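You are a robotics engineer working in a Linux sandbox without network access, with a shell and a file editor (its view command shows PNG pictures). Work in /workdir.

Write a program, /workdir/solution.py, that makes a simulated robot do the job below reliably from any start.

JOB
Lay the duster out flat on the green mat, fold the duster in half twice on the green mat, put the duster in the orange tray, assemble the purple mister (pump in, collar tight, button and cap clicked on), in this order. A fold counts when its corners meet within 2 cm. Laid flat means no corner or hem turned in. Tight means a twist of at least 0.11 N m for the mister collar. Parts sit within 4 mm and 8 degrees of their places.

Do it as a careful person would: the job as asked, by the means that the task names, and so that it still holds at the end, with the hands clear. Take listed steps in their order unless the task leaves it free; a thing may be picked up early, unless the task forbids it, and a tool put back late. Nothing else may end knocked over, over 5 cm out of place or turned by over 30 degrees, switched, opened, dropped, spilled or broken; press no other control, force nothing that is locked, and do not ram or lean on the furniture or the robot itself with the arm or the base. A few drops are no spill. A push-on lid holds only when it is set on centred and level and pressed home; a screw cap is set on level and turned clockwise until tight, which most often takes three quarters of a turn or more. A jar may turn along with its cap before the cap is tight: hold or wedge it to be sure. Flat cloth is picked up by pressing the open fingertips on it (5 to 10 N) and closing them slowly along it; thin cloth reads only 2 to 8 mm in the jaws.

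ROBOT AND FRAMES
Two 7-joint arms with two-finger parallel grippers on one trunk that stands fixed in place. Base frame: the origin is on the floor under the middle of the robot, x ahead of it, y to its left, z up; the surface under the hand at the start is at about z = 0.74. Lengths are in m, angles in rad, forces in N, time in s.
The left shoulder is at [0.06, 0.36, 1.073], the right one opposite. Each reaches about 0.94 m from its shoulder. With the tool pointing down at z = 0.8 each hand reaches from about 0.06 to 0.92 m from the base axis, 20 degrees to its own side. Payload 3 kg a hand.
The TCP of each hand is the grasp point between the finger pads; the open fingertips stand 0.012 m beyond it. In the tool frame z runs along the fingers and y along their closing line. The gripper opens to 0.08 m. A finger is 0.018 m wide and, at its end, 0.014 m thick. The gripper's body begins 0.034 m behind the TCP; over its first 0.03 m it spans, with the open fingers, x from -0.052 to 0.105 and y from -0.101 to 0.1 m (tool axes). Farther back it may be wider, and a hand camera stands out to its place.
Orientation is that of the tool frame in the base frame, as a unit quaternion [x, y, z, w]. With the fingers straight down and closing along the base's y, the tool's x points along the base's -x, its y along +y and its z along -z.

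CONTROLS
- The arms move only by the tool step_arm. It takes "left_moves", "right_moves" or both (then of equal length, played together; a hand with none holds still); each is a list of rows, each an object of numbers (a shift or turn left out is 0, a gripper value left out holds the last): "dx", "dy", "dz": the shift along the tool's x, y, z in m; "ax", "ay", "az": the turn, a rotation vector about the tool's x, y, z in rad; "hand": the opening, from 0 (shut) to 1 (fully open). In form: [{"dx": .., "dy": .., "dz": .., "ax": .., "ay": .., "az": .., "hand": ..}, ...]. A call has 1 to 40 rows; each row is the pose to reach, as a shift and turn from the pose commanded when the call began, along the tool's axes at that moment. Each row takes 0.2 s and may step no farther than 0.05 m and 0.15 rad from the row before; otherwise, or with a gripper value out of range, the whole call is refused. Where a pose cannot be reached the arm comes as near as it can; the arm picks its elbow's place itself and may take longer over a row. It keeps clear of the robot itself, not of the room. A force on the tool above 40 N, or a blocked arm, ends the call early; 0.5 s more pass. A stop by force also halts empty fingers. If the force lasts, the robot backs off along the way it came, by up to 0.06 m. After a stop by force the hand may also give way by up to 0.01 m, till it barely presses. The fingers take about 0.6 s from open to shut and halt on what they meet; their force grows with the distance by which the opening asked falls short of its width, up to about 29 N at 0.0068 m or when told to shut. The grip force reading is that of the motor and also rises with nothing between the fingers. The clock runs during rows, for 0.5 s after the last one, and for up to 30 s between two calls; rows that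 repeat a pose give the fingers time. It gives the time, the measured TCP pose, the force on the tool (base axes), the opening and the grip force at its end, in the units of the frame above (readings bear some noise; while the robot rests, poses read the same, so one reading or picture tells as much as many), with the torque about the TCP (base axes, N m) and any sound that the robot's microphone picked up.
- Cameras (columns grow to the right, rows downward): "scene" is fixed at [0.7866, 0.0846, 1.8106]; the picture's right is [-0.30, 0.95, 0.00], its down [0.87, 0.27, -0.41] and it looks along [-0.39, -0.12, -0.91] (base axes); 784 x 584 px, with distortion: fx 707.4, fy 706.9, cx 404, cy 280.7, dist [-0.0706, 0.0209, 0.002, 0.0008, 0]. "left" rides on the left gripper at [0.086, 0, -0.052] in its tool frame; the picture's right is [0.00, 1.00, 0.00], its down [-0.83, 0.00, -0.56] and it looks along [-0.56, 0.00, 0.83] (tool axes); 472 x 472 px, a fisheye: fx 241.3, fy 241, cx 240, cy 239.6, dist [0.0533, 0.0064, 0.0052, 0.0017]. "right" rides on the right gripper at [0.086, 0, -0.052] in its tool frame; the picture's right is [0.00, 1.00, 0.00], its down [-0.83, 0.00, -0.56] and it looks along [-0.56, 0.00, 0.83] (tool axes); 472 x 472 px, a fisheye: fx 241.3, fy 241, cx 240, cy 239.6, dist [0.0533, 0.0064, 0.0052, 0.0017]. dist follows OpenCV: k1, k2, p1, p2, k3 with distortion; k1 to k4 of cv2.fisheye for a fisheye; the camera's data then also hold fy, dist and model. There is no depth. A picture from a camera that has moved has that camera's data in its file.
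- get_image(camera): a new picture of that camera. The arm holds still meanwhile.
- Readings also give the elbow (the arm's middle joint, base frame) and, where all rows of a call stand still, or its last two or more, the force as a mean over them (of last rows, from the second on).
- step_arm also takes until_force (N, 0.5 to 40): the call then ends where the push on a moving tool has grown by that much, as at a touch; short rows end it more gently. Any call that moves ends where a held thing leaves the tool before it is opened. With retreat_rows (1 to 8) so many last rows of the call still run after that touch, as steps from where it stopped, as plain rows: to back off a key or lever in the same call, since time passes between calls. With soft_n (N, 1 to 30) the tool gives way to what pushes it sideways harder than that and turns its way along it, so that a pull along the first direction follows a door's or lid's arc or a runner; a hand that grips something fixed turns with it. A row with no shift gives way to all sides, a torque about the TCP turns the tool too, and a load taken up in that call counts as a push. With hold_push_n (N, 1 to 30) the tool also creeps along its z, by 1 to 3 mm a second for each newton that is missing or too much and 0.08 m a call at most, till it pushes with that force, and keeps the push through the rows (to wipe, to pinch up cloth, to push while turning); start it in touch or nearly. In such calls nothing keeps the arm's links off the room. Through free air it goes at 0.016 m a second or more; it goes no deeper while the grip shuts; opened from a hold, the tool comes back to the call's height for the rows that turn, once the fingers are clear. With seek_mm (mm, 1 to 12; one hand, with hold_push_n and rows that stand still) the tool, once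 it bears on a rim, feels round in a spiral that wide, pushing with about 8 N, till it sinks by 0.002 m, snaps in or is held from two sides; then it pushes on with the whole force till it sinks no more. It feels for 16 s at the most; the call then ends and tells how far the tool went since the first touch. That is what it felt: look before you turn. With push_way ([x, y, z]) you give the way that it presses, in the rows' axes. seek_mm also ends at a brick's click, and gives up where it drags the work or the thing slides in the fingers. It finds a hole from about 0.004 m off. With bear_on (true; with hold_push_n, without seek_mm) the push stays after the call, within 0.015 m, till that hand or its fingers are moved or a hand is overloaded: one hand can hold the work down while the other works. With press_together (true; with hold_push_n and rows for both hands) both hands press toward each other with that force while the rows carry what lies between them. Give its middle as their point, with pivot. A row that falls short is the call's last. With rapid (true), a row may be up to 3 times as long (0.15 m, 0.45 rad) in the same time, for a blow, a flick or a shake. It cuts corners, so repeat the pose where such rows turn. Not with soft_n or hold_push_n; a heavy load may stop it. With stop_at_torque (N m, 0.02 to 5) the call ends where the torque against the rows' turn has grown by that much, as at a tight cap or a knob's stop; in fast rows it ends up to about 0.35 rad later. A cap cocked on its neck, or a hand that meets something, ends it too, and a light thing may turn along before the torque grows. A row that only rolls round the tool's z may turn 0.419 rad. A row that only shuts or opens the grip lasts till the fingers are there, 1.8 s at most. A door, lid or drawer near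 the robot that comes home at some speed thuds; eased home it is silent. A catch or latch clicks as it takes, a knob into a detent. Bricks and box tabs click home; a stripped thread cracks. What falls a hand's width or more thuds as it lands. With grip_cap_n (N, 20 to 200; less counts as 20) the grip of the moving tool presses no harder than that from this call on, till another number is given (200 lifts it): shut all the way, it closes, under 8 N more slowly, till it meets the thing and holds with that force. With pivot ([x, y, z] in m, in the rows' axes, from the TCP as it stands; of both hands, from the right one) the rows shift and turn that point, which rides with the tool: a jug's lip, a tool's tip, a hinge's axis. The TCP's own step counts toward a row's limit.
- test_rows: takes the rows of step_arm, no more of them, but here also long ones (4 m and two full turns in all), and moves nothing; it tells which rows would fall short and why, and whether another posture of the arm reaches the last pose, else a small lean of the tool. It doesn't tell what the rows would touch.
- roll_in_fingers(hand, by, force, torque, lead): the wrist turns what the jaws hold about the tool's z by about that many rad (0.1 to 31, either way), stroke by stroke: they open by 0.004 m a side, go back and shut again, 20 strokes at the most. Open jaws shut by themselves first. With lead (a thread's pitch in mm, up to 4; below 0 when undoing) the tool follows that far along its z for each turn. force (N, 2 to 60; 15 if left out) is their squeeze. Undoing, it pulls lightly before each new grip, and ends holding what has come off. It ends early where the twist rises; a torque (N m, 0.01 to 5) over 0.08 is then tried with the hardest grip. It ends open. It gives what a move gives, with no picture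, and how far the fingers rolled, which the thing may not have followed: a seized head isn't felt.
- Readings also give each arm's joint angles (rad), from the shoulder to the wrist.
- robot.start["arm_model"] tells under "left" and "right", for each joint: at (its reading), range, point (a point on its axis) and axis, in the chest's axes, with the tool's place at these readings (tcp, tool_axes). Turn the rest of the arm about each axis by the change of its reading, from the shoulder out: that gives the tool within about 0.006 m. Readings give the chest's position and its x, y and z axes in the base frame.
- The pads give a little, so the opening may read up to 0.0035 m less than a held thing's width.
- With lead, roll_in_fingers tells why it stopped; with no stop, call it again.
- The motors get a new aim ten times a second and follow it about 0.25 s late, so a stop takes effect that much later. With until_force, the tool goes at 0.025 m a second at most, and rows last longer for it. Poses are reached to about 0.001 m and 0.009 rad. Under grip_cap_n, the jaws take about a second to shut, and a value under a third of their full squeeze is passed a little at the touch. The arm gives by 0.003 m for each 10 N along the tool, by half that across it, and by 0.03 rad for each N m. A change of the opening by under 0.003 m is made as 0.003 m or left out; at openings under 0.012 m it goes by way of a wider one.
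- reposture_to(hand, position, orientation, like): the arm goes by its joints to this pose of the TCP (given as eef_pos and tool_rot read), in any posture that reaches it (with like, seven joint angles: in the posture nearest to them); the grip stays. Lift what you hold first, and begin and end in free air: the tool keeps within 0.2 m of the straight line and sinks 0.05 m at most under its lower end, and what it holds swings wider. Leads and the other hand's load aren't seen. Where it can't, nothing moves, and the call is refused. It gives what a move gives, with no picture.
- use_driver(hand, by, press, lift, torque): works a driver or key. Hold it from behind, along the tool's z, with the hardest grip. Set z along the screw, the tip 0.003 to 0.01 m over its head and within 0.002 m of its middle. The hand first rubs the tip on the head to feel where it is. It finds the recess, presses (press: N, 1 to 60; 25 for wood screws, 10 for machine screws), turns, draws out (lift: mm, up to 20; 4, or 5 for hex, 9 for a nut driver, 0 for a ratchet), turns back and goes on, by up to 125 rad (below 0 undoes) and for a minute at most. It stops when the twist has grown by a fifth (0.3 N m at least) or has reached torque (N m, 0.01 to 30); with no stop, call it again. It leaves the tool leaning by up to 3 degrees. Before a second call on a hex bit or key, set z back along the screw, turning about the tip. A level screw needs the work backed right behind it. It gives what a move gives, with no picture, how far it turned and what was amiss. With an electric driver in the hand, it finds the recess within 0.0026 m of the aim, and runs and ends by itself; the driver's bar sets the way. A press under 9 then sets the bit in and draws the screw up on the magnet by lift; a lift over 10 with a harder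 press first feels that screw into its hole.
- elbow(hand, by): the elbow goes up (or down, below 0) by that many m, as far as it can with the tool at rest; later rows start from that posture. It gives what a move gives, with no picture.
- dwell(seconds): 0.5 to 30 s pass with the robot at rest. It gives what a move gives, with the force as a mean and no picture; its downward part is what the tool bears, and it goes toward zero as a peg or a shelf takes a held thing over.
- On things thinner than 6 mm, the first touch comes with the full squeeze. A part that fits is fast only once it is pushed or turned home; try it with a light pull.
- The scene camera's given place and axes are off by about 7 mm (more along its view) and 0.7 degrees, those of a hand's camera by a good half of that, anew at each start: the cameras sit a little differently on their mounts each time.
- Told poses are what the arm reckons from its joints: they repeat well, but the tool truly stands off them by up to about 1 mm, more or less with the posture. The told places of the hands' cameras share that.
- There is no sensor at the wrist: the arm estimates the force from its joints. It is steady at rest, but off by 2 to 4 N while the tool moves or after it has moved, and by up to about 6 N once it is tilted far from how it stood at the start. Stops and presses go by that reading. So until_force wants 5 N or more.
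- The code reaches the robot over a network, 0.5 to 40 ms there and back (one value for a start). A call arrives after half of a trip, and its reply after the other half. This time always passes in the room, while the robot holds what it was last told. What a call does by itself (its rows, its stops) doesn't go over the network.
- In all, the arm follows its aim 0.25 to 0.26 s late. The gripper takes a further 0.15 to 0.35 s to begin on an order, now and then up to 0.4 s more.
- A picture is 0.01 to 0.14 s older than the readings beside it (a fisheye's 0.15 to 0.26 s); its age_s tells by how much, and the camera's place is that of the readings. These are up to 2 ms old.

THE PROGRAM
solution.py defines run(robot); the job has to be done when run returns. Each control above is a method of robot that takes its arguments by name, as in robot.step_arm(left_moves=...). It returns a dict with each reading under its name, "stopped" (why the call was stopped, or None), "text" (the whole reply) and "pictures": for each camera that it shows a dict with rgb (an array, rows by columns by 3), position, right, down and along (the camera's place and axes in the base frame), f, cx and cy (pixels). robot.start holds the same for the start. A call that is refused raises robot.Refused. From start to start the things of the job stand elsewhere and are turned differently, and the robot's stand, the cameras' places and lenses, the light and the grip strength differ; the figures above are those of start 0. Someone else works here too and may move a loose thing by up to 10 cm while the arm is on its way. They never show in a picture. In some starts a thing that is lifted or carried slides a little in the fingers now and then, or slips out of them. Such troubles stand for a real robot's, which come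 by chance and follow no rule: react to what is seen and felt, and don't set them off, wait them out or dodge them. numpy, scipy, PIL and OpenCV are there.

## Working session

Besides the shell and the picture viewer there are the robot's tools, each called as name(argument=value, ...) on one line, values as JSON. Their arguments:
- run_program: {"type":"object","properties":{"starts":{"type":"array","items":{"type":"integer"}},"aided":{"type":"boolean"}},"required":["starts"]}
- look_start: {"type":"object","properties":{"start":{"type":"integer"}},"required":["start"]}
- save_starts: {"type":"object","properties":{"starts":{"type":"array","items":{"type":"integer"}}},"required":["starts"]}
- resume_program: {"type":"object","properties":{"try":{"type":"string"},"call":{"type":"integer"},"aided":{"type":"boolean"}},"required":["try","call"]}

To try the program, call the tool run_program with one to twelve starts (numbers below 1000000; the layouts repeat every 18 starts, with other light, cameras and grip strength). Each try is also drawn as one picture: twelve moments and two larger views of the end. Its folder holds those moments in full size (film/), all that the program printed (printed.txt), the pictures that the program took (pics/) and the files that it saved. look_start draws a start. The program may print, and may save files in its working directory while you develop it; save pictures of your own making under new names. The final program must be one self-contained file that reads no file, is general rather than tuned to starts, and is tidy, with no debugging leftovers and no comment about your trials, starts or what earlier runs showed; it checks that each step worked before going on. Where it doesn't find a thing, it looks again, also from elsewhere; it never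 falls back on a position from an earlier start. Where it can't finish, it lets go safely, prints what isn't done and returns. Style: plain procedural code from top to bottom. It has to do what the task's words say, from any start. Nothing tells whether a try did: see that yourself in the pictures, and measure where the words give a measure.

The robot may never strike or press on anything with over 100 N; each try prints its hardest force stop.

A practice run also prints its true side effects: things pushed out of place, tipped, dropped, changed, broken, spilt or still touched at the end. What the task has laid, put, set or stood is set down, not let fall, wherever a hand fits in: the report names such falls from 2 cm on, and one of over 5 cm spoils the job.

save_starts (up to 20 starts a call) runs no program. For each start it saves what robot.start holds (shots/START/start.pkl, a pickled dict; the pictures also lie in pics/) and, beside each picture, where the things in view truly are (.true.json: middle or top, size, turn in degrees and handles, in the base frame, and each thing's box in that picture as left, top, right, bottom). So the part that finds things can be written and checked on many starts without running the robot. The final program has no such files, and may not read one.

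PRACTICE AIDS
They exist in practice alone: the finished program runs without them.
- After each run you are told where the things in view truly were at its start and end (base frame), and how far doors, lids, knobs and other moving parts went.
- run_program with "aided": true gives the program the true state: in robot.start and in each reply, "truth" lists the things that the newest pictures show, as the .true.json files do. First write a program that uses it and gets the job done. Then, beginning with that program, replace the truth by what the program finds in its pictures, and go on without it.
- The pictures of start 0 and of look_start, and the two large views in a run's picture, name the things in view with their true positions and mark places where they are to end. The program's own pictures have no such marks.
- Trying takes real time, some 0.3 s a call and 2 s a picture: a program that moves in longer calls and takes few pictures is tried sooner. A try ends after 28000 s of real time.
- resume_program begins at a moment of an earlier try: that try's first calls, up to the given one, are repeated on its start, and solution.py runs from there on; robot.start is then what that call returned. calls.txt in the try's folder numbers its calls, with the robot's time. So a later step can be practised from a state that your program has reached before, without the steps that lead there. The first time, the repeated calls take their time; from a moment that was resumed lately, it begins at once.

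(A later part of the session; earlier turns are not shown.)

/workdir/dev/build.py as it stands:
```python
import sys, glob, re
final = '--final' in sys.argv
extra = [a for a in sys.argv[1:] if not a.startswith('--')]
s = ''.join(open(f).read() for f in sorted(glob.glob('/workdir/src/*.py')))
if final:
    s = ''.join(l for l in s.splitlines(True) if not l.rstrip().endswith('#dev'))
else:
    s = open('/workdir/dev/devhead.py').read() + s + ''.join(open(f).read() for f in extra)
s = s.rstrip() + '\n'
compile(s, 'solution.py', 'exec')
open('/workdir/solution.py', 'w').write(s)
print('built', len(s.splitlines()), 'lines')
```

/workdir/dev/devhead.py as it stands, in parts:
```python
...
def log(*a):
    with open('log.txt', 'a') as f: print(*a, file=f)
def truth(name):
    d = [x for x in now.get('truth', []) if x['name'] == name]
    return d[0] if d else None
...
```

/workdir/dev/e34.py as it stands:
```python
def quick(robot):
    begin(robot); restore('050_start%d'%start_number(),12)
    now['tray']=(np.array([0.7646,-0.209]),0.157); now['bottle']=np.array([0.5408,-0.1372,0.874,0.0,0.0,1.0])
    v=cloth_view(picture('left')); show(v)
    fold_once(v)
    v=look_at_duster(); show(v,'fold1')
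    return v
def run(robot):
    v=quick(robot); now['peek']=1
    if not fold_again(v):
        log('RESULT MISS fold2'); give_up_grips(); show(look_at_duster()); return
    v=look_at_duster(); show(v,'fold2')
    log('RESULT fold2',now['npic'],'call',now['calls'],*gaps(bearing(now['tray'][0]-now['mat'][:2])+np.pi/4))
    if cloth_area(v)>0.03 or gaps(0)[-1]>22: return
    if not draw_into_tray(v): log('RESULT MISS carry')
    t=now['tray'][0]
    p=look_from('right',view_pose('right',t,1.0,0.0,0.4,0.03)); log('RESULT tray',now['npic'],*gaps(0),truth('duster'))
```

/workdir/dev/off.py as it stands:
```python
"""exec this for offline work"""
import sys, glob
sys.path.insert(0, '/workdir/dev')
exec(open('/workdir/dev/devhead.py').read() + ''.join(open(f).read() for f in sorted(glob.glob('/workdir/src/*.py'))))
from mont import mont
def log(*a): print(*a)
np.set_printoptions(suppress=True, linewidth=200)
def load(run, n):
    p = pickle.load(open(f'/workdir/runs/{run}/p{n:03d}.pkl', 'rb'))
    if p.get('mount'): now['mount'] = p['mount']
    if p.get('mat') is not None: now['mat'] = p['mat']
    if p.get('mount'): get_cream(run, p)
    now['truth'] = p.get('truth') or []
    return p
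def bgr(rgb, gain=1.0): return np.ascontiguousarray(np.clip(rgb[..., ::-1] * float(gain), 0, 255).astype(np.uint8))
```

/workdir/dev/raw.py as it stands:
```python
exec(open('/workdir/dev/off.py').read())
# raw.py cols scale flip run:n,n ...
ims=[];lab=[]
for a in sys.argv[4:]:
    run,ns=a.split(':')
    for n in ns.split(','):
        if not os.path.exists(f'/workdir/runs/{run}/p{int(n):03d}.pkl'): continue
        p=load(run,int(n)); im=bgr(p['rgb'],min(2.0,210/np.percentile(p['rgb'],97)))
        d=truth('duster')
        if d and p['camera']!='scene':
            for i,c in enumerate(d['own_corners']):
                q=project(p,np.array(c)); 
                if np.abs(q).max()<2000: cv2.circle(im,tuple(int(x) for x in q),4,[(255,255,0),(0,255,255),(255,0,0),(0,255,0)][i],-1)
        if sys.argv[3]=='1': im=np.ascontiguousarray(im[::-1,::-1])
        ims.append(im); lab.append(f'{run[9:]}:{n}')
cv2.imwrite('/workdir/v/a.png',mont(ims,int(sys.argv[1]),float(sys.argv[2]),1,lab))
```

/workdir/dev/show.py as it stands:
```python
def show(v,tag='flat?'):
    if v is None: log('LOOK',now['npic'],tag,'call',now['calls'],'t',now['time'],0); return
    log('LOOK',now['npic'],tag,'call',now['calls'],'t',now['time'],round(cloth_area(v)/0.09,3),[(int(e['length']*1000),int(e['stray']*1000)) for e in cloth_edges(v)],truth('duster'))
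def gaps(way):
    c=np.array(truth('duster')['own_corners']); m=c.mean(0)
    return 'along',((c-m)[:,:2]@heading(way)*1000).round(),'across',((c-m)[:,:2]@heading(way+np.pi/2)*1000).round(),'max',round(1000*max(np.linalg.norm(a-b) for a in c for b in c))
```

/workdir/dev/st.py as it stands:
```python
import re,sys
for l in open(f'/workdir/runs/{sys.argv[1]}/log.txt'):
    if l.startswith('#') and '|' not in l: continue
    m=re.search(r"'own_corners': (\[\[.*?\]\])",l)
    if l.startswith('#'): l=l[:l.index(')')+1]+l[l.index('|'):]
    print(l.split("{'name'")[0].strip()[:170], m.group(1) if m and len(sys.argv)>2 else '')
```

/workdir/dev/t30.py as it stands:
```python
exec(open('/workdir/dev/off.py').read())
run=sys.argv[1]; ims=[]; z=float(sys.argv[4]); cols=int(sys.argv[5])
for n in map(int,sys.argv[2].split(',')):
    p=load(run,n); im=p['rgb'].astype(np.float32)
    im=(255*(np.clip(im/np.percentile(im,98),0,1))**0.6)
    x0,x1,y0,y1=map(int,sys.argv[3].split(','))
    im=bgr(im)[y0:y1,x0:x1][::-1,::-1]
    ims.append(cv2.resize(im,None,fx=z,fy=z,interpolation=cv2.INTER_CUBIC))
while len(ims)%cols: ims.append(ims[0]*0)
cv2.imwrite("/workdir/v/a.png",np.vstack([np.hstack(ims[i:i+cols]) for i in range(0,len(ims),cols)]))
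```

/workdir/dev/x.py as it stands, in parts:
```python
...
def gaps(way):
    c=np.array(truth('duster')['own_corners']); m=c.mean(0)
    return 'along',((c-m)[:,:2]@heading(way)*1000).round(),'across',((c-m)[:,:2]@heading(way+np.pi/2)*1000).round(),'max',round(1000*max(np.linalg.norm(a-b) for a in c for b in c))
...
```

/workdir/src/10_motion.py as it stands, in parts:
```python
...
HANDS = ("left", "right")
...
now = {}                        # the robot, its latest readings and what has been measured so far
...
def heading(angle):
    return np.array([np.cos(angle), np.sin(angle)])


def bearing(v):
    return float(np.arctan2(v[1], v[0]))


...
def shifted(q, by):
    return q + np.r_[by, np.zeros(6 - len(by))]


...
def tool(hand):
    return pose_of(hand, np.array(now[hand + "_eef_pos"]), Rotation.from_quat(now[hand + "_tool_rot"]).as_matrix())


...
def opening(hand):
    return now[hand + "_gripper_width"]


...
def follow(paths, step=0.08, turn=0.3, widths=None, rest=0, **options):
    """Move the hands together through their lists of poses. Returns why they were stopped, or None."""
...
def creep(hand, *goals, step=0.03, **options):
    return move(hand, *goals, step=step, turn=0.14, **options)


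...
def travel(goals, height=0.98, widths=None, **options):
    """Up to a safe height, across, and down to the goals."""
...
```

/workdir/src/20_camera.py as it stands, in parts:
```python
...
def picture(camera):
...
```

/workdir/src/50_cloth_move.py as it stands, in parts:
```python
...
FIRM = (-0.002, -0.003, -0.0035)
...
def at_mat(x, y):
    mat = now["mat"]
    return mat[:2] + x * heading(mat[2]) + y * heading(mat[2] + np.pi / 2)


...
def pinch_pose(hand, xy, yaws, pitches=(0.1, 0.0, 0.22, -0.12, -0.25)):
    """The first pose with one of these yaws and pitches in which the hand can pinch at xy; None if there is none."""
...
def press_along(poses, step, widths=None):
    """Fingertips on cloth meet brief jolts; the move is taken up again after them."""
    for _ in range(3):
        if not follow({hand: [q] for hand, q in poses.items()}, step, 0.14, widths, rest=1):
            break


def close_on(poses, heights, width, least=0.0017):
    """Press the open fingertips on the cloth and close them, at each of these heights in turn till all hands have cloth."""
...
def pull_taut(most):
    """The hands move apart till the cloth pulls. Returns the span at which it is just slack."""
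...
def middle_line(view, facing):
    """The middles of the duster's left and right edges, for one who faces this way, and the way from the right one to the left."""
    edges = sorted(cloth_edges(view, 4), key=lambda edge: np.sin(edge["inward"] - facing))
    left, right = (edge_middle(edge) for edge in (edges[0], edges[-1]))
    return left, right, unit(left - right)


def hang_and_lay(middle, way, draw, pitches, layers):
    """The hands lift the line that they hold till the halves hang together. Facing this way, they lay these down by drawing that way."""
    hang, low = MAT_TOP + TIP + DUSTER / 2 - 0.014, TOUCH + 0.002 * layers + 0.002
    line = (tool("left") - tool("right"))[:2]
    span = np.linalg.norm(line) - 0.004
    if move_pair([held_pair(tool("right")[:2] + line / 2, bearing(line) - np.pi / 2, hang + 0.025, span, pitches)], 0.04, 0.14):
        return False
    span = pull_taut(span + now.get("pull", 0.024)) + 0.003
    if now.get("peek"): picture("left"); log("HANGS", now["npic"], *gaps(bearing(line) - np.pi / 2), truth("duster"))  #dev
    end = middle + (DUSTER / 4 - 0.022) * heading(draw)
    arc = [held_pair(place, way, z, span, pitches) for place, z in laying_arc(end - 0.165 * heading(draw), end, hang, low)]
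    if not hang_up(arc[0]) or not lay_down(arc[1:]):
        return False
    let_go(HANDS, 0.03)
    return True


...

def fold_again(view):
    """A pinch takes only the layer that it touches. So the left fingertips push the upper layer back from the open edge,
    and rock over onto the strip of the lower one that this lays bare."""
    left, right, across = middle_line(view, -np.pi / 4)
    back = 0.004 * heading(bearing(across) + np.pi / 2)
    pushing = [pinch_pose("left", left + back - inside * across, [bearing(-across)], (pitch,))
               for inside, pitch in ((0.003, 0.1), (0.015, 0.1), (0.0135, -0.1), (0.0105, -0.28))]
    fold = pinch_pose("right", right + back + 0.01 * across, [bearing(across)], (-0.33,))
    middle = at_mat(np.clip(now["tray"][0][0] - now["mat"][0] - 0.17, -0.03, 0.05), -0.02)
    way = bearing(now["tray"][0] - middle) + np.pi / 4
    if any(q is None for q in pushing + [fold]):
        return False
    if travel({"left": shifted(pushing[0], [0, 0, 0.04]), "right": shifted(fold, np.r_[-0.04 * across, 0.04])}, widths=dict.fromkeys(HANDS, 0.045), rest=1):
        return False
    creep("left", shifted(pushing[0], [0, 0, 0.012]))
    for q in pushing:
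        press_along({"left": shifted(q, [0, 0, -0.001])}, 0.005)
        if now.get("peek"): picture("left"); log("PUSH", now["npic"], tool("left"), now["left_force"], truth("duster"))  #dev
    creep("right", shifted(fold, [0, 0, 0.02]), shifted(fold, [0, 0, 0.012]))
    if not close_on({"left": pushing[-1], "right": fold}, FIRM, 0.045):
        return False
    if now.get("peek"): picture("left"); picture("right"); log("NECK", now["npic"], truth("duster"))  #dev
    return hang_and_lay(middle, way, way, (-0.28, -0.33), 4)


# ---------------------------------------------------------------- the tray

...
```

View /workdir/v/a.png

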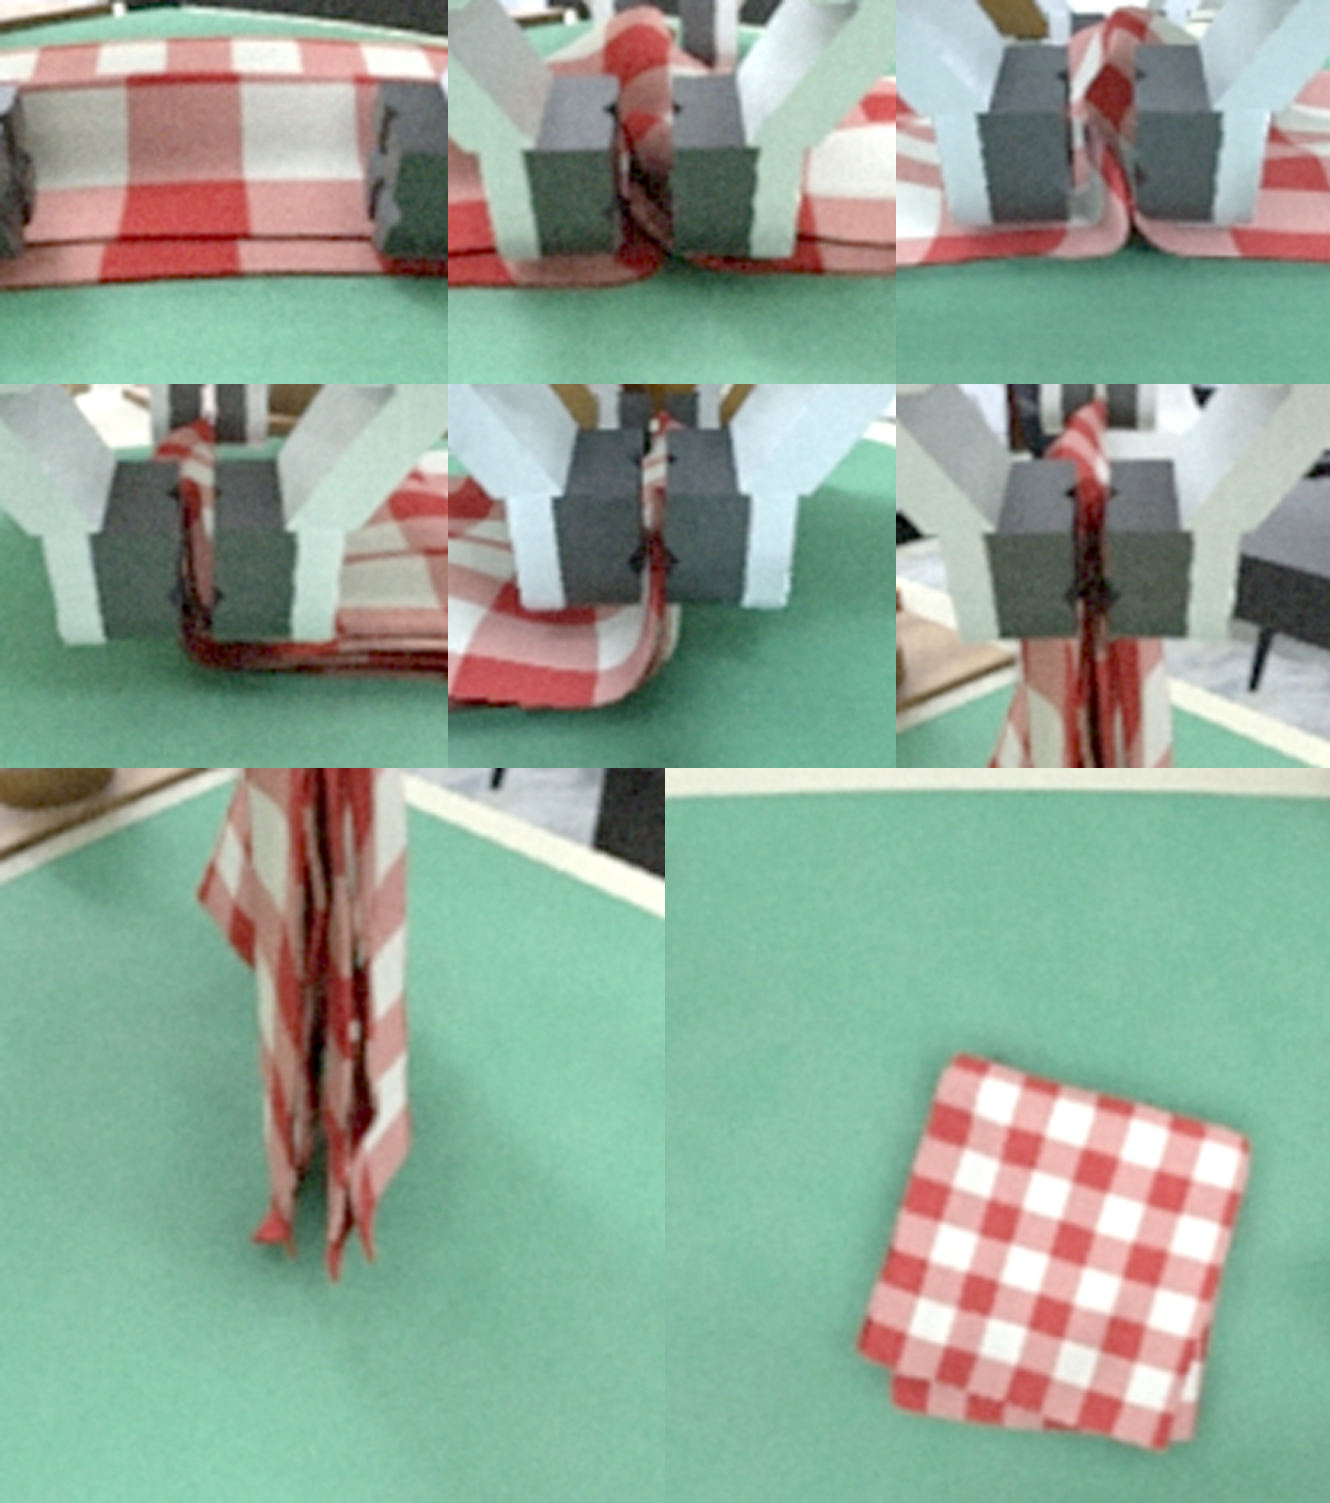

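```bash
cd /workdir; python3 - <<'E'
s=open('src/50_cloth_move.py').read()
s=s.replace("back = 0.004 * heading(bearing(across) + np.pi / 2)\n    pushing","back = 0.001 * heading(bearing(across) + np.pi / 2)\n    pushing")
s=s.replace("widths=dict.fromkeys(HANDS, 0.045), rest=1):\n        return False\n    creep(\"left\"","widths=dict.fromkeys(HANDS, 0.054), rest=1):\n        return False\n    creep(\"left\"")
s=s.replace('''    for q in pushing:
        press_along({"left": shifted(q, [0, 0, -0.001])}, 0.005)''','''    for q, up in zip(pushing, (-0.001, -0.001, 0.0, 0.001)):
        press_along({"left": shifted(q, [0, 0, up])}, 0.005)''')
s=s.replace('''close_on({"left": pushing[-1], "right": fold}, FIRM, 0.045)''','''close_on({"left": shifted(pushing[-1], [0, 0, 0.002]), "right": fold}, FIRM, 0.054)''')
s=s.replace('''    span = pull_taut(span + now.get("pull", 0.024)) + 0.003
    if now.get("peek"): picture("left");''','''    if now.get("peek"): log("SLACK", opening("left"), opening("right"), *gaps(bearing(line) - np.pi / 2), truth("duster"))  #dev
    span = pull_taut(span + now.get("pull", 0.024)) + 0.003
    if now.get("peek"): picture("left"); picture("right");''')
open('src/50_cloth_move.py','w').write(s)
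E
cat dev/show.py dev/mh.py dev/e34.py > dev/x.py; python3 dev/build.py dev/x.py
```

```text
built 1863 lines
```

resume_program(try="050_start9", call=153, aided=true)

```text
start 9: the program ran to its end; ended at 310 s after 58 calls; force stops 0; side effects: none; picture: runs/062_start9/film.png
truly, at the start (base frame, m): duster middle [0.632, 0.084, 0.76], its own corners [[0.596, 0.028, 0.744], [0.551, 0.072, 0.774], [0.686, 0.109, 0.744], [0.741, 0.04, 0.744]], 24% lying open; green mat top [0.625, 0.118, 0.743], turned 90.0 degrees; duster tray top [0.766, -0.209, 0.744], turned -81.0 degrees; mister pump middle [0.559, -0.285, 0.817], turned -90.0 degrees; mister collar middle [0.422, -0.099, 0.752], turned 136.0 degrees; spray button middle [0.459, -0.221, 0.756], turned 178.0 degrees; mister cap middle [0.508, -0.305, 0.762], turned -110.0 degrees; salt pot middle [0.555, -0.375, 0.767], turned 90.0 degrees; turmeric pot middle [0.475, -0.375, 0.767], turned 90.0 degrees; coriander pot middle [0.635, -0.375, 0.767], turned 90.0 degrees; pepper pot middle [0.555, -0.457, 0.767], turned 90.0 degrees; cardamom pot middle [0.475, -0.457, 0.767], turned 90.0 degrees; mister bottle middle [0.54, -0.138, 0.81], turned -90.0 degrees; chilli pot middle [0.635, -0.457, 0.767], turned 90.0 degrees; mister board middle [0.525, -0.2, 0.786], turned -90.0 degrees; cumin pot middle [0.715, -0.375, 0.767], turned 90.0 degrees
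truly, at the end (base frame, m): duster middle [0.602, 0.083, 0.76], its own corners [[0.608, 0.151, 0.748], [0.595, 0.142, 0.757], [0.567, 0.152, 0.744], [0.543, 0.115, 0.744]], 17% lying open; green mat top [0.625, 0.118, 0.743], turned 90.0 degrees; duster tray top [0.766, -0.209, 0.744], turned -81.0 degrees; mister pump middle [0.559, -0.285, 0.817], turned -90.0 degrees; mister collar middle [0.422, -0.099, 0.752], turned 136.0 degrees; spray button middle [0.459, -0.221, 0.756], turned 178.0 degrees; mister cap middle [0.508, -0.305, 0.762], turned -110.0 degrees; turmeric pot middle [0.475, -0.375, 0.767], turned 90.0 degrees; mister bottle middle [0.54, -0.138, 0.81], turned -90.0 degrees; salt pot middle [0.555, -0.375, 0.767], turned 90.0 degrees; cardamom pot middle [0.475, -0.457, 0.767], turned 90.0 degrees; mister board middle [0.525, -0.2, 0.786], turned -90.0 degrees; pepper pot middle [0.555, -0.457, 0.767], turned 90.0 degrees; blue tape gun middle [0.618, 0.384, 0.769], turned 0.0 degrees; coriander pot middle [0.635, -0.375, 0.767], turned 90.0 degrees; chilli pot middle [0.635, -0.457, 0.767], turned 90.0 degrees
truly, parts that move: brown carton right wall turns from 90 (shut) to 0 (open) degrees: 2 at the start, 2 to 2 on the way, 2 at the end; brown carton right top flap turns from 90 (shut) to 0 (open) degrees: -0 at the start, -0 to -0 on the way, -0 at the end; brown carton right bottom flap turns from 90 (shut) to 0 (open) degrees: -0 at the start, -0 to -0 on the way, -0 at the end; brown carton back wall turns from 90 (shut) to 0 (open) degrees: 178 at the start, 178 to 178 on the way, 178 at the end; brown carton back bottom flap turns from 90 (shut) to 0 (open) degrees: 0 at the start, 0 to 0 on the way, 0 at the end; brown carton back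 top flap turns from 90 (shut) to 0 (open) degrees: 0 at the start, 0 to 0 on the way, 0 at the end
```

```bash
cd /workdir; python3 dev/st.py 062_start9 c | tail -16; python3 dev/raw.py 4 0.72 1 062_start9:2,3,4,5,6,7,8,9,10,11,12,13
```

```text
PINCH -0.002 [('left', 0.7571, 0.0026, 7.0), ('right', 0.7576, 0.0026, 4.0)] 
#9 t=244.3 (7s)| stopped in row 4 (left hand): the force on the tool changed by as much as was asked; the commanded pose now lies on the row's line, as far along as the t 
TAUT 0.261 0.2727 [1.0, -3.0, 0.3] [-0.7, 3.2, -0.5] 0.0026 0.0026 
READY None 0.0026 0.0026 [[0.789, 0.093, 0.746], [0.787, 0.092, 0.746], [0.576, 0.297, 0.745], [0.584, 0.303, 0.745]]
LAID None 0.0026 0.0026 [3.3, -0.7, 0.5] [-1.7, 2.1, 0.7] [[0.76, 0.069, 0.749], [0.758, 0.064, 0.748], [0.549, 0.276, 0.744], [0.55, 0.275, 0.749]]
LOOK 2 fold1 call 22 t 263.8 0.52 [(153, 3), (304, 2), (152, 2), (307, 3)] [[0.76, 0.069, 0.749], [0.758, 0.064, 0.748], [0.549, 0.276, 0.744], [0.55, 0.275, 0.749]]
PUSH 3 [ 0.6566      0.1719      0.7583     -2.36942138  0.07174704 -0.07021172] [-1.6, 0.8, 6.3] [[0.76, 0.069, 0.749], [0.758, 0.064, 0.748], [0.549, 0.276, 0.744], [0.55, 0.275, 0.749]]
PUSH 4 [ 0.6501      0.1657      0.7581     -2.36756651  0.07143904 -0.0745753 ] [4.3, 3.2, 8.1] [[0.759, 0.07, 0.749], [0.757, 0.065, 0.748], [0.549, 0.276, 0.744], [0.552, 0.273, 0.749]]
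PUSH 5 [ 0.649       0.1646      0.7573     -2.378349   -0.06917838  0.06494187] [3.1, 3.1, 8.4] [[0.758, 0.07, 0.748], [0.757, 0.066, 0.748], [0.549, 0.276, 0.744], [0.552, 0.272, 0.749]]
PUSH 6 [ 0.6497      0.1658      0.7582     -2.37982957 -0.19791849  0.20819839] [2.3, 1.3, 6.4] [[0.758, 0.07, 0.748], [0.757, 0.066, 0.748], [0.549, 0.275, 0.744], [0.552, 0.272, 0.749]]
PINCH -0.002 [('left', 0.7585, 0.0061, 10.0), ('right', 0.7591, 0.007, 3.0)] 
NECK 8 [[0.747, 0.088, 0.744], [0.753, 0.063, 0.749], [0.569, 0.265, 0.744], [0.57, 0.261, 0.75]]
#40 t=286.4 (9s)| stopped in row 4 (right hand): the held thing left the tool; the commanded pose is now the measured one 
RESULT MISS fold2 
#46 t=292.9 (4s)| right hand out of reach, approached as far as the arm can: row 1 (row 1: the arm would meet the other arm; short by 0.013 m and 0.0 rad) 
LOOK 9 flat? call 58 t 309.8 0.173 [(130, 15), (163, 42), (47, 2), (89, 13)] [[0.608, 0.151, 0.748], [0.595, 0.142, 0.757], [0.567, 0.152, 0.744], [0.543, 0.115, 0.744]]
```

View /workdir/v/a.png

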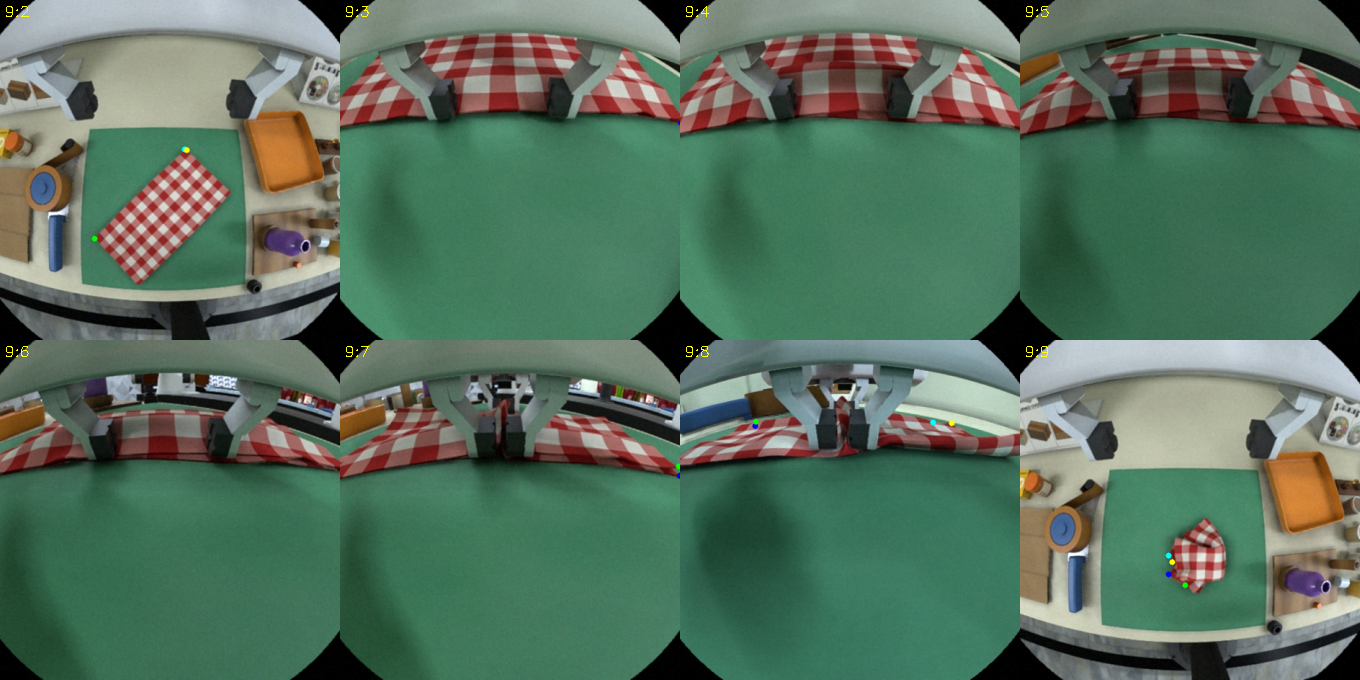

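```bash
cd /workdir; python3 dev/t30.py 062_start9 3,4,6,7,8 90,390,260,370 2.25 2; cp v/a.png v/b.png;  python3 dev/t30.py 061_start9 4,6,7,8 90,390,260,370 2.25 2; python3 -c "
import cv2,numpy as np
a=cv2.imread('/workdir/v/a.png');b=cv2.imread('/workdir/v/b.png');w=min(a.shape[1],b.shape[1]);cv2.imwrite('/workdir/v/a.png',np.vstack([b[:,:w],a[:,:w]]))"
```

```text
(no output)
```

View /workdir/v/a.png

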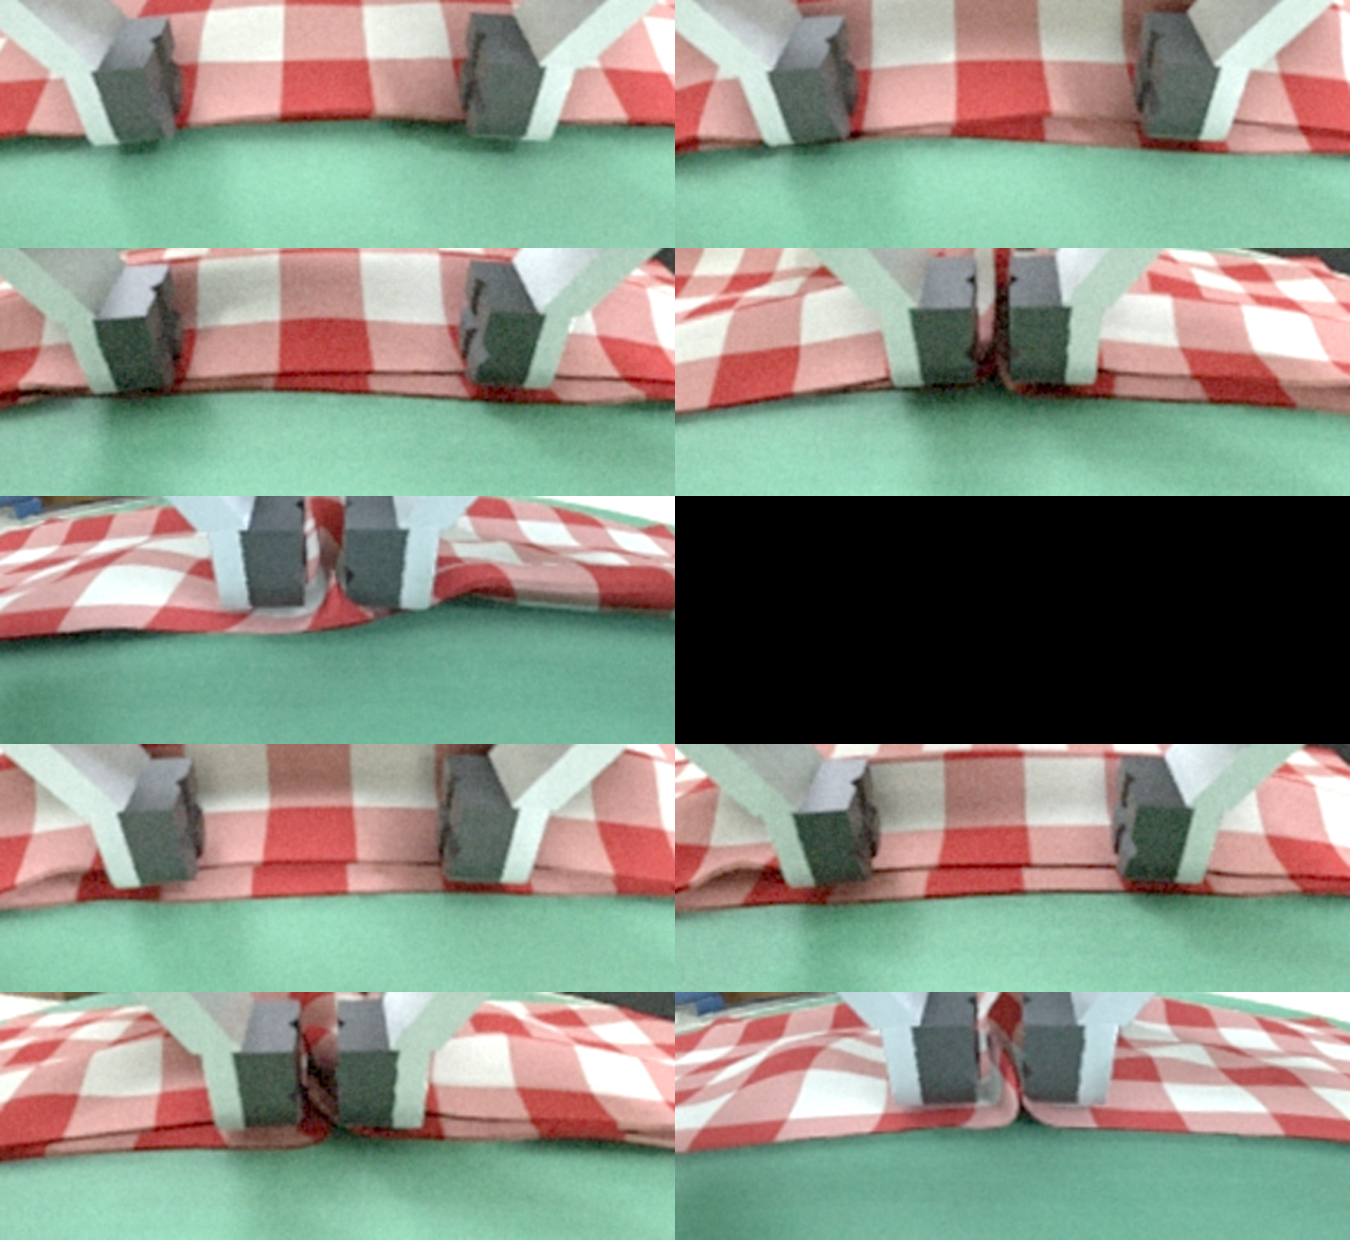

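```bash
cd /workdir; wc -l runs/062_start9/calls.txt; head -3 runs/062_start9/calls.txt | cut -c1-200; sed -n '152,156p;174,177p' runs/062_start9/calls.txt | cut -c1-160; ls runs/062_start9 runs/052_start14
```

```text
211 runs/062_start9/calls.txt
1 2.2 s reposture_to
2 3.0 s step_arm
3 5.7 s reposture_to
152 227.1 s step_arm
153 230.2 s get_image
154 230.2 s get_image
155 233.3 s reposture_to
156 235.8 s reposture_to
174 263.8 s step_arm
175 263.8 s get_image
176 267.7 s reposture_to
177 269.8 s reposture_to
runs/052_start14:
calls.txt
film
film.png
log.txt
moves.pkl
p001.pkl
p002.pkl
p003.pkl
p004.pkl
p005.pkl
pics
printed.txt
solution.py

runs/062_start9:
calls.txt
film
film.png
log.txt
moves.pkl
p001.pkl
p002.pkl
p003.pkl
p004.pkl
p005.pkl
p006.pkl
p007.pkl
p008.pkl
p009.pkl
pics
printed.txt
solution.py
```

```bash
cd /workdir; python3 - <<'E'
s=open('src/50_cloth_move.py').read()
a=s.index('def fold_again(view):'); b=s.index('# ---------------------------------------------------------------- the tray')
new='''def fold_again(view):
    """A pinch takes only the layer that it touches. So the left fingertips push the upper layer back from the open edge,
    and rock over onto the strip of the lower one that this lays bare."""
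    left, right, across = middle_line(view, -np.pi / 4)
    back = 0.001 * heading(bearing(across) + np.pi / 2)
    pushing = [pinch_pose("left", left + back - inside * across, [bearing(-across)], (pitch,))
               for inside, pitch in ((0.005, 0.3), (0.023, 0.3), (0.018, 0.0), (0.013, -0.3))]
    fold = pinch_pose("right", right + back + 0.015 * across, [bearing(across)], (-0.33,))
    middle = at_mat(np.clip(now["tray"][0][0] - now["mat"][0] - 0.17, -0.03, 0.05), -0.02)
    way = bearing(now["tray"][0] - middle) + np.pi / 4
    if any(q is None for q in pushing + [fold]):
        return False
    if travel({"left": shifted(pushing[0], [0, 0, 0.04]), "right": shifted(fold, np.r_[-0.08 * across, 0.05])}, widths=dict.fromkeys(HANDS, 0.05), rest=1):
        return False
    creep("left", shifted(pushing[0], [0, 0, 0.012]))
    follow({"left": [shifted(q, [0, 0, -0.001]) for q in pushing]}, 0.005, 0.1)
    if now.get("peek"): picture("left"); log("PUSH", now["npic"], tool("left"), pushing[-1], now["left_force"], truth("duster"))  #dev
    creep("right", shifted(fold, [0, 0, 0.02]), shifted(fold, [0, 0, 0.012]))
    if not close_on({"left": shifted(tool("left"), [0, 0, 0.002]), "right": shifted(fold, [0, 0, -0.001])}, FIRM, 0.05):
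        return False
    if now.get("peek"): picture("left"); picture("right"); log("NECK", now["npic"], truth("duster"))  #dev
    return hang_and_lay(middle, way, way, (-0.3, -0.33), 4)


'''
open('src/50_cloth_move.py','w').write(s[:a]+new+s[b:])
E
cat dev/show.py dev/mh.py dev/e34.py > dev/x.py; python3 dev/build.py dev/x.py
```

```text
built 1862 lines
```

resume_program(try="050_start9", call=153, aided=true)

```text
start 9: the program ran to its end; ended at 311 s after 52 calls; force stops 0; side effects: none; picture: runs/063_start9/film.png
truly, at the start (base frame, m): duster middle [0.632, 0.084, 0.76], its own corners [[0.596, 0.028, 0.744], [0.551, 0.072, 0.774], [0.686, 0.109, 0.744], [0.741, 0.04, 0.744]], 24% lying open; green mat top [0.625, 0.118, 0.743], turned 90.0 degrees; duster tray top [0.766, -0.209, 0.744], turned -81.0 degrees; mister pump middle [0.559, -0.285, 0.817], turned -90.0 degrees; mister collar middle [0.422, -0.099, 0.752], turned 136.0 degrees; spray button middle [0.459, -0.221, 0.756], turned 178.0 degrees; mister cap middle [0.508, -0.305, 0.762], turned -110.0 degrees; salt pot middle [0.555, -0.375, 0.767], turned 90.0 degrees; turmeric pot middle [0.475, -0.375, 0.767], turned 90.0 degrees; coriander pot middle [0.635, -0.375, 0.767], turned 90.0 degrees; pepper pot middle [0.555, -0.457, 0.767], turned 90.0 degrees; cardamom pot middle [0.475, -0.457, 0.767], turned 90.0 degrees; mister bottle middle [0.54, -0.138, 0.81], turned -90.0 degrees; chilli pot middle [0.635, -0.457, 0.767], turned 90.0 degrees; mister board middle [0.525, -0.2, 0.786], turned -90.0 degrees; cumin pot middle [0.715, -0.375, 0.767], turned 90.0 degrees
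truly, at the end (base frame, m): duster middle [0.586, 0.097, 0.747], its own corners [[0.555, 0.183, 0.744], [0.549, 0.186, 0.744], [0.519, 0.184, 0.744], [0.535, 0.178, 0.75]], 28% lying open; green mat top [0.625, 0.118, 0.743], turned 90.0 degrees; duster tray top [0.766, -0.209, 0.744], turned -81.0 degrees; mister pump middle [0.559, -0.285, 0.817], turned -90.0 degrees; mister collar middle [0.422, -0.099, 0.752], turned 136.0 degrees; spray button middle [0.459, -0.221, 0.756], turned 178.0 degrees; mister cap middle [0.508, -0.305, 0.762], turned -110.0 degrees; turmeric pot middle [0.475, -0.375, 0.767], turned 90.0 degrees; mister bottle middle [0.54, -0.138, 0.81], turned -90.0 degrees; salt pot middle [0.555, -0.375, 0.767], turned 90.0 degrees; cardamom pot middle [0.475, -0.457, 0.767], turned 90.0 degrees; mister board middle [0.525, -0.2, 0.786], turned -90.0 degrees; pepper pot middle [0.555, -0.457, 0.767], turned 90.0 degrees; coriander pot middle [0.635, -0.375, 0.767], turned 90.0 degrees; blue tape gun middle [0.618, 0.384, 0.769], turned 0.0 degrees; chilli pot middle [0.635, -0.457, 0.767], turned 90.0 degrees
truly, parts that move: brown carton right wall turns from 90 (shut) to 0 (open) degrees: 2 at the start, 2 to 2 on the way, 2 at the end; brown carton right top flap turns from 90 (shut) to 0 (open) degrees: -0 at the start, -0 to -0 on the way, -0 at the end; brown carton right bottom flap turns from 90 (shut) to 0 (open) degrees: -0 at the start, -0 to -0 on the way, -0 at the end; brown carton back wall turns from 90 (shut) to 0 (open) degrees: 178 at the start, 178 to 178 on the way, 178 at the end; brown carton back bottom flap turns from 90 (shut) to 0 (open) degrees: 0 at the start, 0 to 0 on the way, 0 at the end; brown carton back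 top flap turns from 90 (shut) to 0 (open) degrees: 0 at the start, 0 to 0 on the way, 0 at the end
```

```bash
cd /workdir; python3 dev/st.py 063_start9 c | tail -13; python3 dev/raw.py 4 0.72 1 063_start9:3,4,5,6,7,8,9,10; cp v/a.png v/b.png; python3 dev/t30.py 063_start9 3,4,5,8 90,390,260,370 2.25 2;  python3 -c "
import cv2,numpy as np
a=cv2.imread('/workdir/v/a.png');b=cv2.imread('/workdir/v/b.png');w=min(a.shape[1],b.shape[1]);cv2.imwrite('/workdir/v/a.png',np.vstack([b[:,:w],a[:,:w]]))"
```

```text
LAID None 0.0024 0.0024 [-1.0, -0.9, 6.3] [-0.2, 0.2, -1.0] [[0.762, 0.067, 0.75], [0.758, 0.066, 0.748], [0.545, 0.274, 0.744], [0.552, 0.275, 0.748]]
LOOK 2 fold1 call 22 t 268.2 0.521 [(154, 2), (307, 2), (152, 4), (305, 3)] [[0.761, 0.067, 0.75], [0.758, 0.066, 0.748], [0.545, 0.274, 0.744], [0.552, 0.275, 0.748]]
PUSH 3 [ 0.6497      0.1656      0.7582     -2.36631588 -0.21089952  0.20865246] [ 0.64909538  0.1663003   0.7584     -2.35550493 -0.21227826  0.21198571] [-3.1, -0.7, 5. [[0.759, 0.07, 0.748], [0.758, 0.066, 0.748], [0.545, 0.273, 0.744], [0.554, 0.273, 0.747]]
PINCH -0.002 [('left', 0.7585, 0.0042, 4.9), ('right', 0.7591, 0.0045, 6.8)] 
NECK 5 [[0.745, 0.088, 0.748], [0.745, 0.086, 0.748], [0.54, 0.269, 0.744], [0.555, 0.258, 0.747]]
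SLACK 0.004 0.0021 along [ 13.  14. -11. -16.] across [ 6.  4. -5. -4.] max 41 [[0.665, 0.167, 0.782], [0.664, 0.165, 0.78], [0.64, 0.176, 0.751], [0.637, 0.181, 0.776]]
#35 t=290.6 (9s)| stopped in row 5 (left hand): the force on the tool changed by as much as was asked; the commanded pose now lies on the row's line, as far along as the  
TAUT 0.1195 0.1359 [-0.8, -0.5, 1.0] [0.2, 1.8, -1.0] 0.0038 0.0021 
HANGS 7 along [ 18.  17. -17. -19.] across [ 6.  4. -3. -8.] max 45 [[0.67, 0.16, 0.779], [0.668, 0.159, 0.778], [0.639, 0.178, 0.751], [0.634, 0.176, 0.77]]
READY None 0.0038 0.0021 [[0.514, 0.193, 0.755], [0.519, 0.199, 0.755], [0.473, 0.198, 0.744], [0.484, 0.191, 0.75]]
LAID None 0.0038 0.0021 [-0.4, 0.4, 1.7] [0.0, 0.5, 0.9] [[0.555, 0.183, 0.744], [0.549, 0.186, 0.744], [0.519, 0.184, 0.744], [0.535, 0.177, 0.751]]
LOOK 10 fold2 call 52 t 310.6 0.289 [(152, 2), (157, 7), (173, 8), (152, 3)] [[0.555, 0.183, 0.744], [0.549, 0.186, 0.744], [0.519, 0.184, 0.744], [0.535, 0.178, 0.75]]
RESULT fold2 10 call 52 along [ 14.   8. -19.  -2.] across [ 6.  7. -6. -6.] max 36 
```

View /workdir/v/a.png

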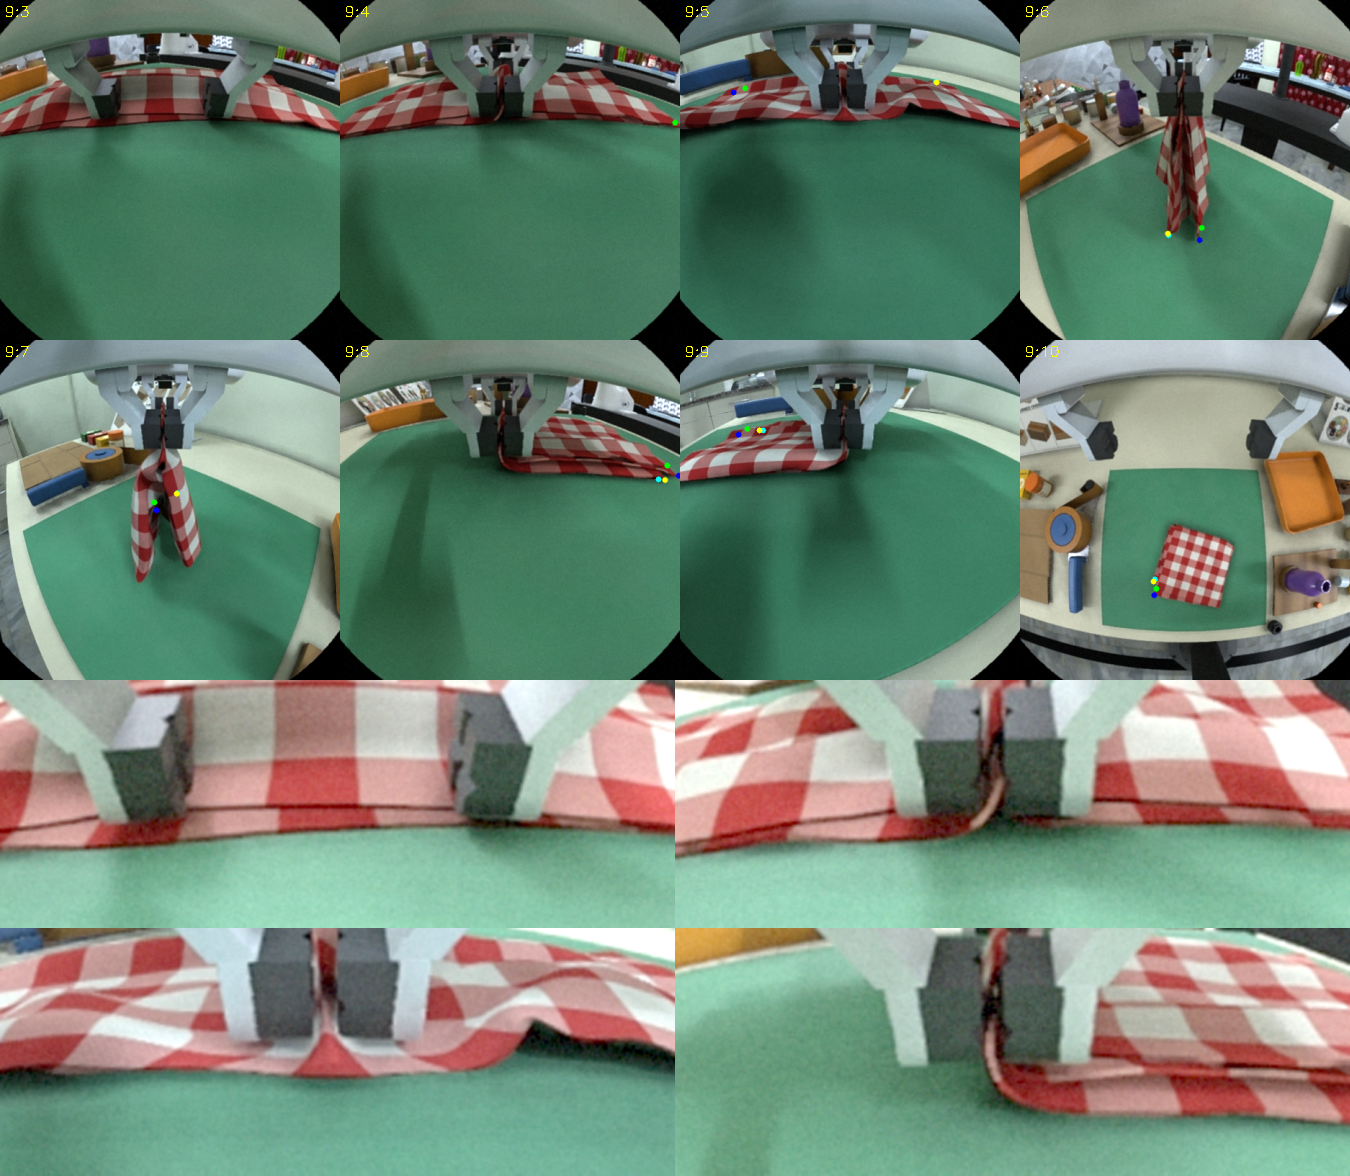

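```bash
cd /workdir; sed -i 's/((0.005, 0.3), (0.023, 0.3), (0.018, 0.0), (0.013, -0.3))/((0.005, 0.3), (0.031, 0.3), (0.026, 0.0), (0.02, -0.3))/' src/50_cloth_move.py; cat dev/show.py dev/mh.py dev/e34.py > dev/x.py; python3 dev/build.py dev/x.py; cat > dev/f2.sh <<'E'
cd /workdir; r=$1; python3 dev/st.py $r c | sed -n '/fold1/,$p' | cut -c1-260; python3 dev/raw.py 4 0.72 1 $r:${2:-3,4,5,6,7,8,9,10}; cp v/a.png v/b.png; python3 dev/t30.py $r ${3:-3,4,5,8} 90,390,260,370 2.25 2;  python3 -c "
import cv2,numpy as np
a=cv2.imread('/workdir/v/a.png');b=cv2.imread('/workdir/v/b.png');w=min(a.shape[1],b.shape[1]);cv2.imwrite('/workdir/v/a.png',np.vstack([b[:,:w],a[:,:w]]))"
E
chmod +x dev/f2.sh
```

```text
built 1862 lines
```

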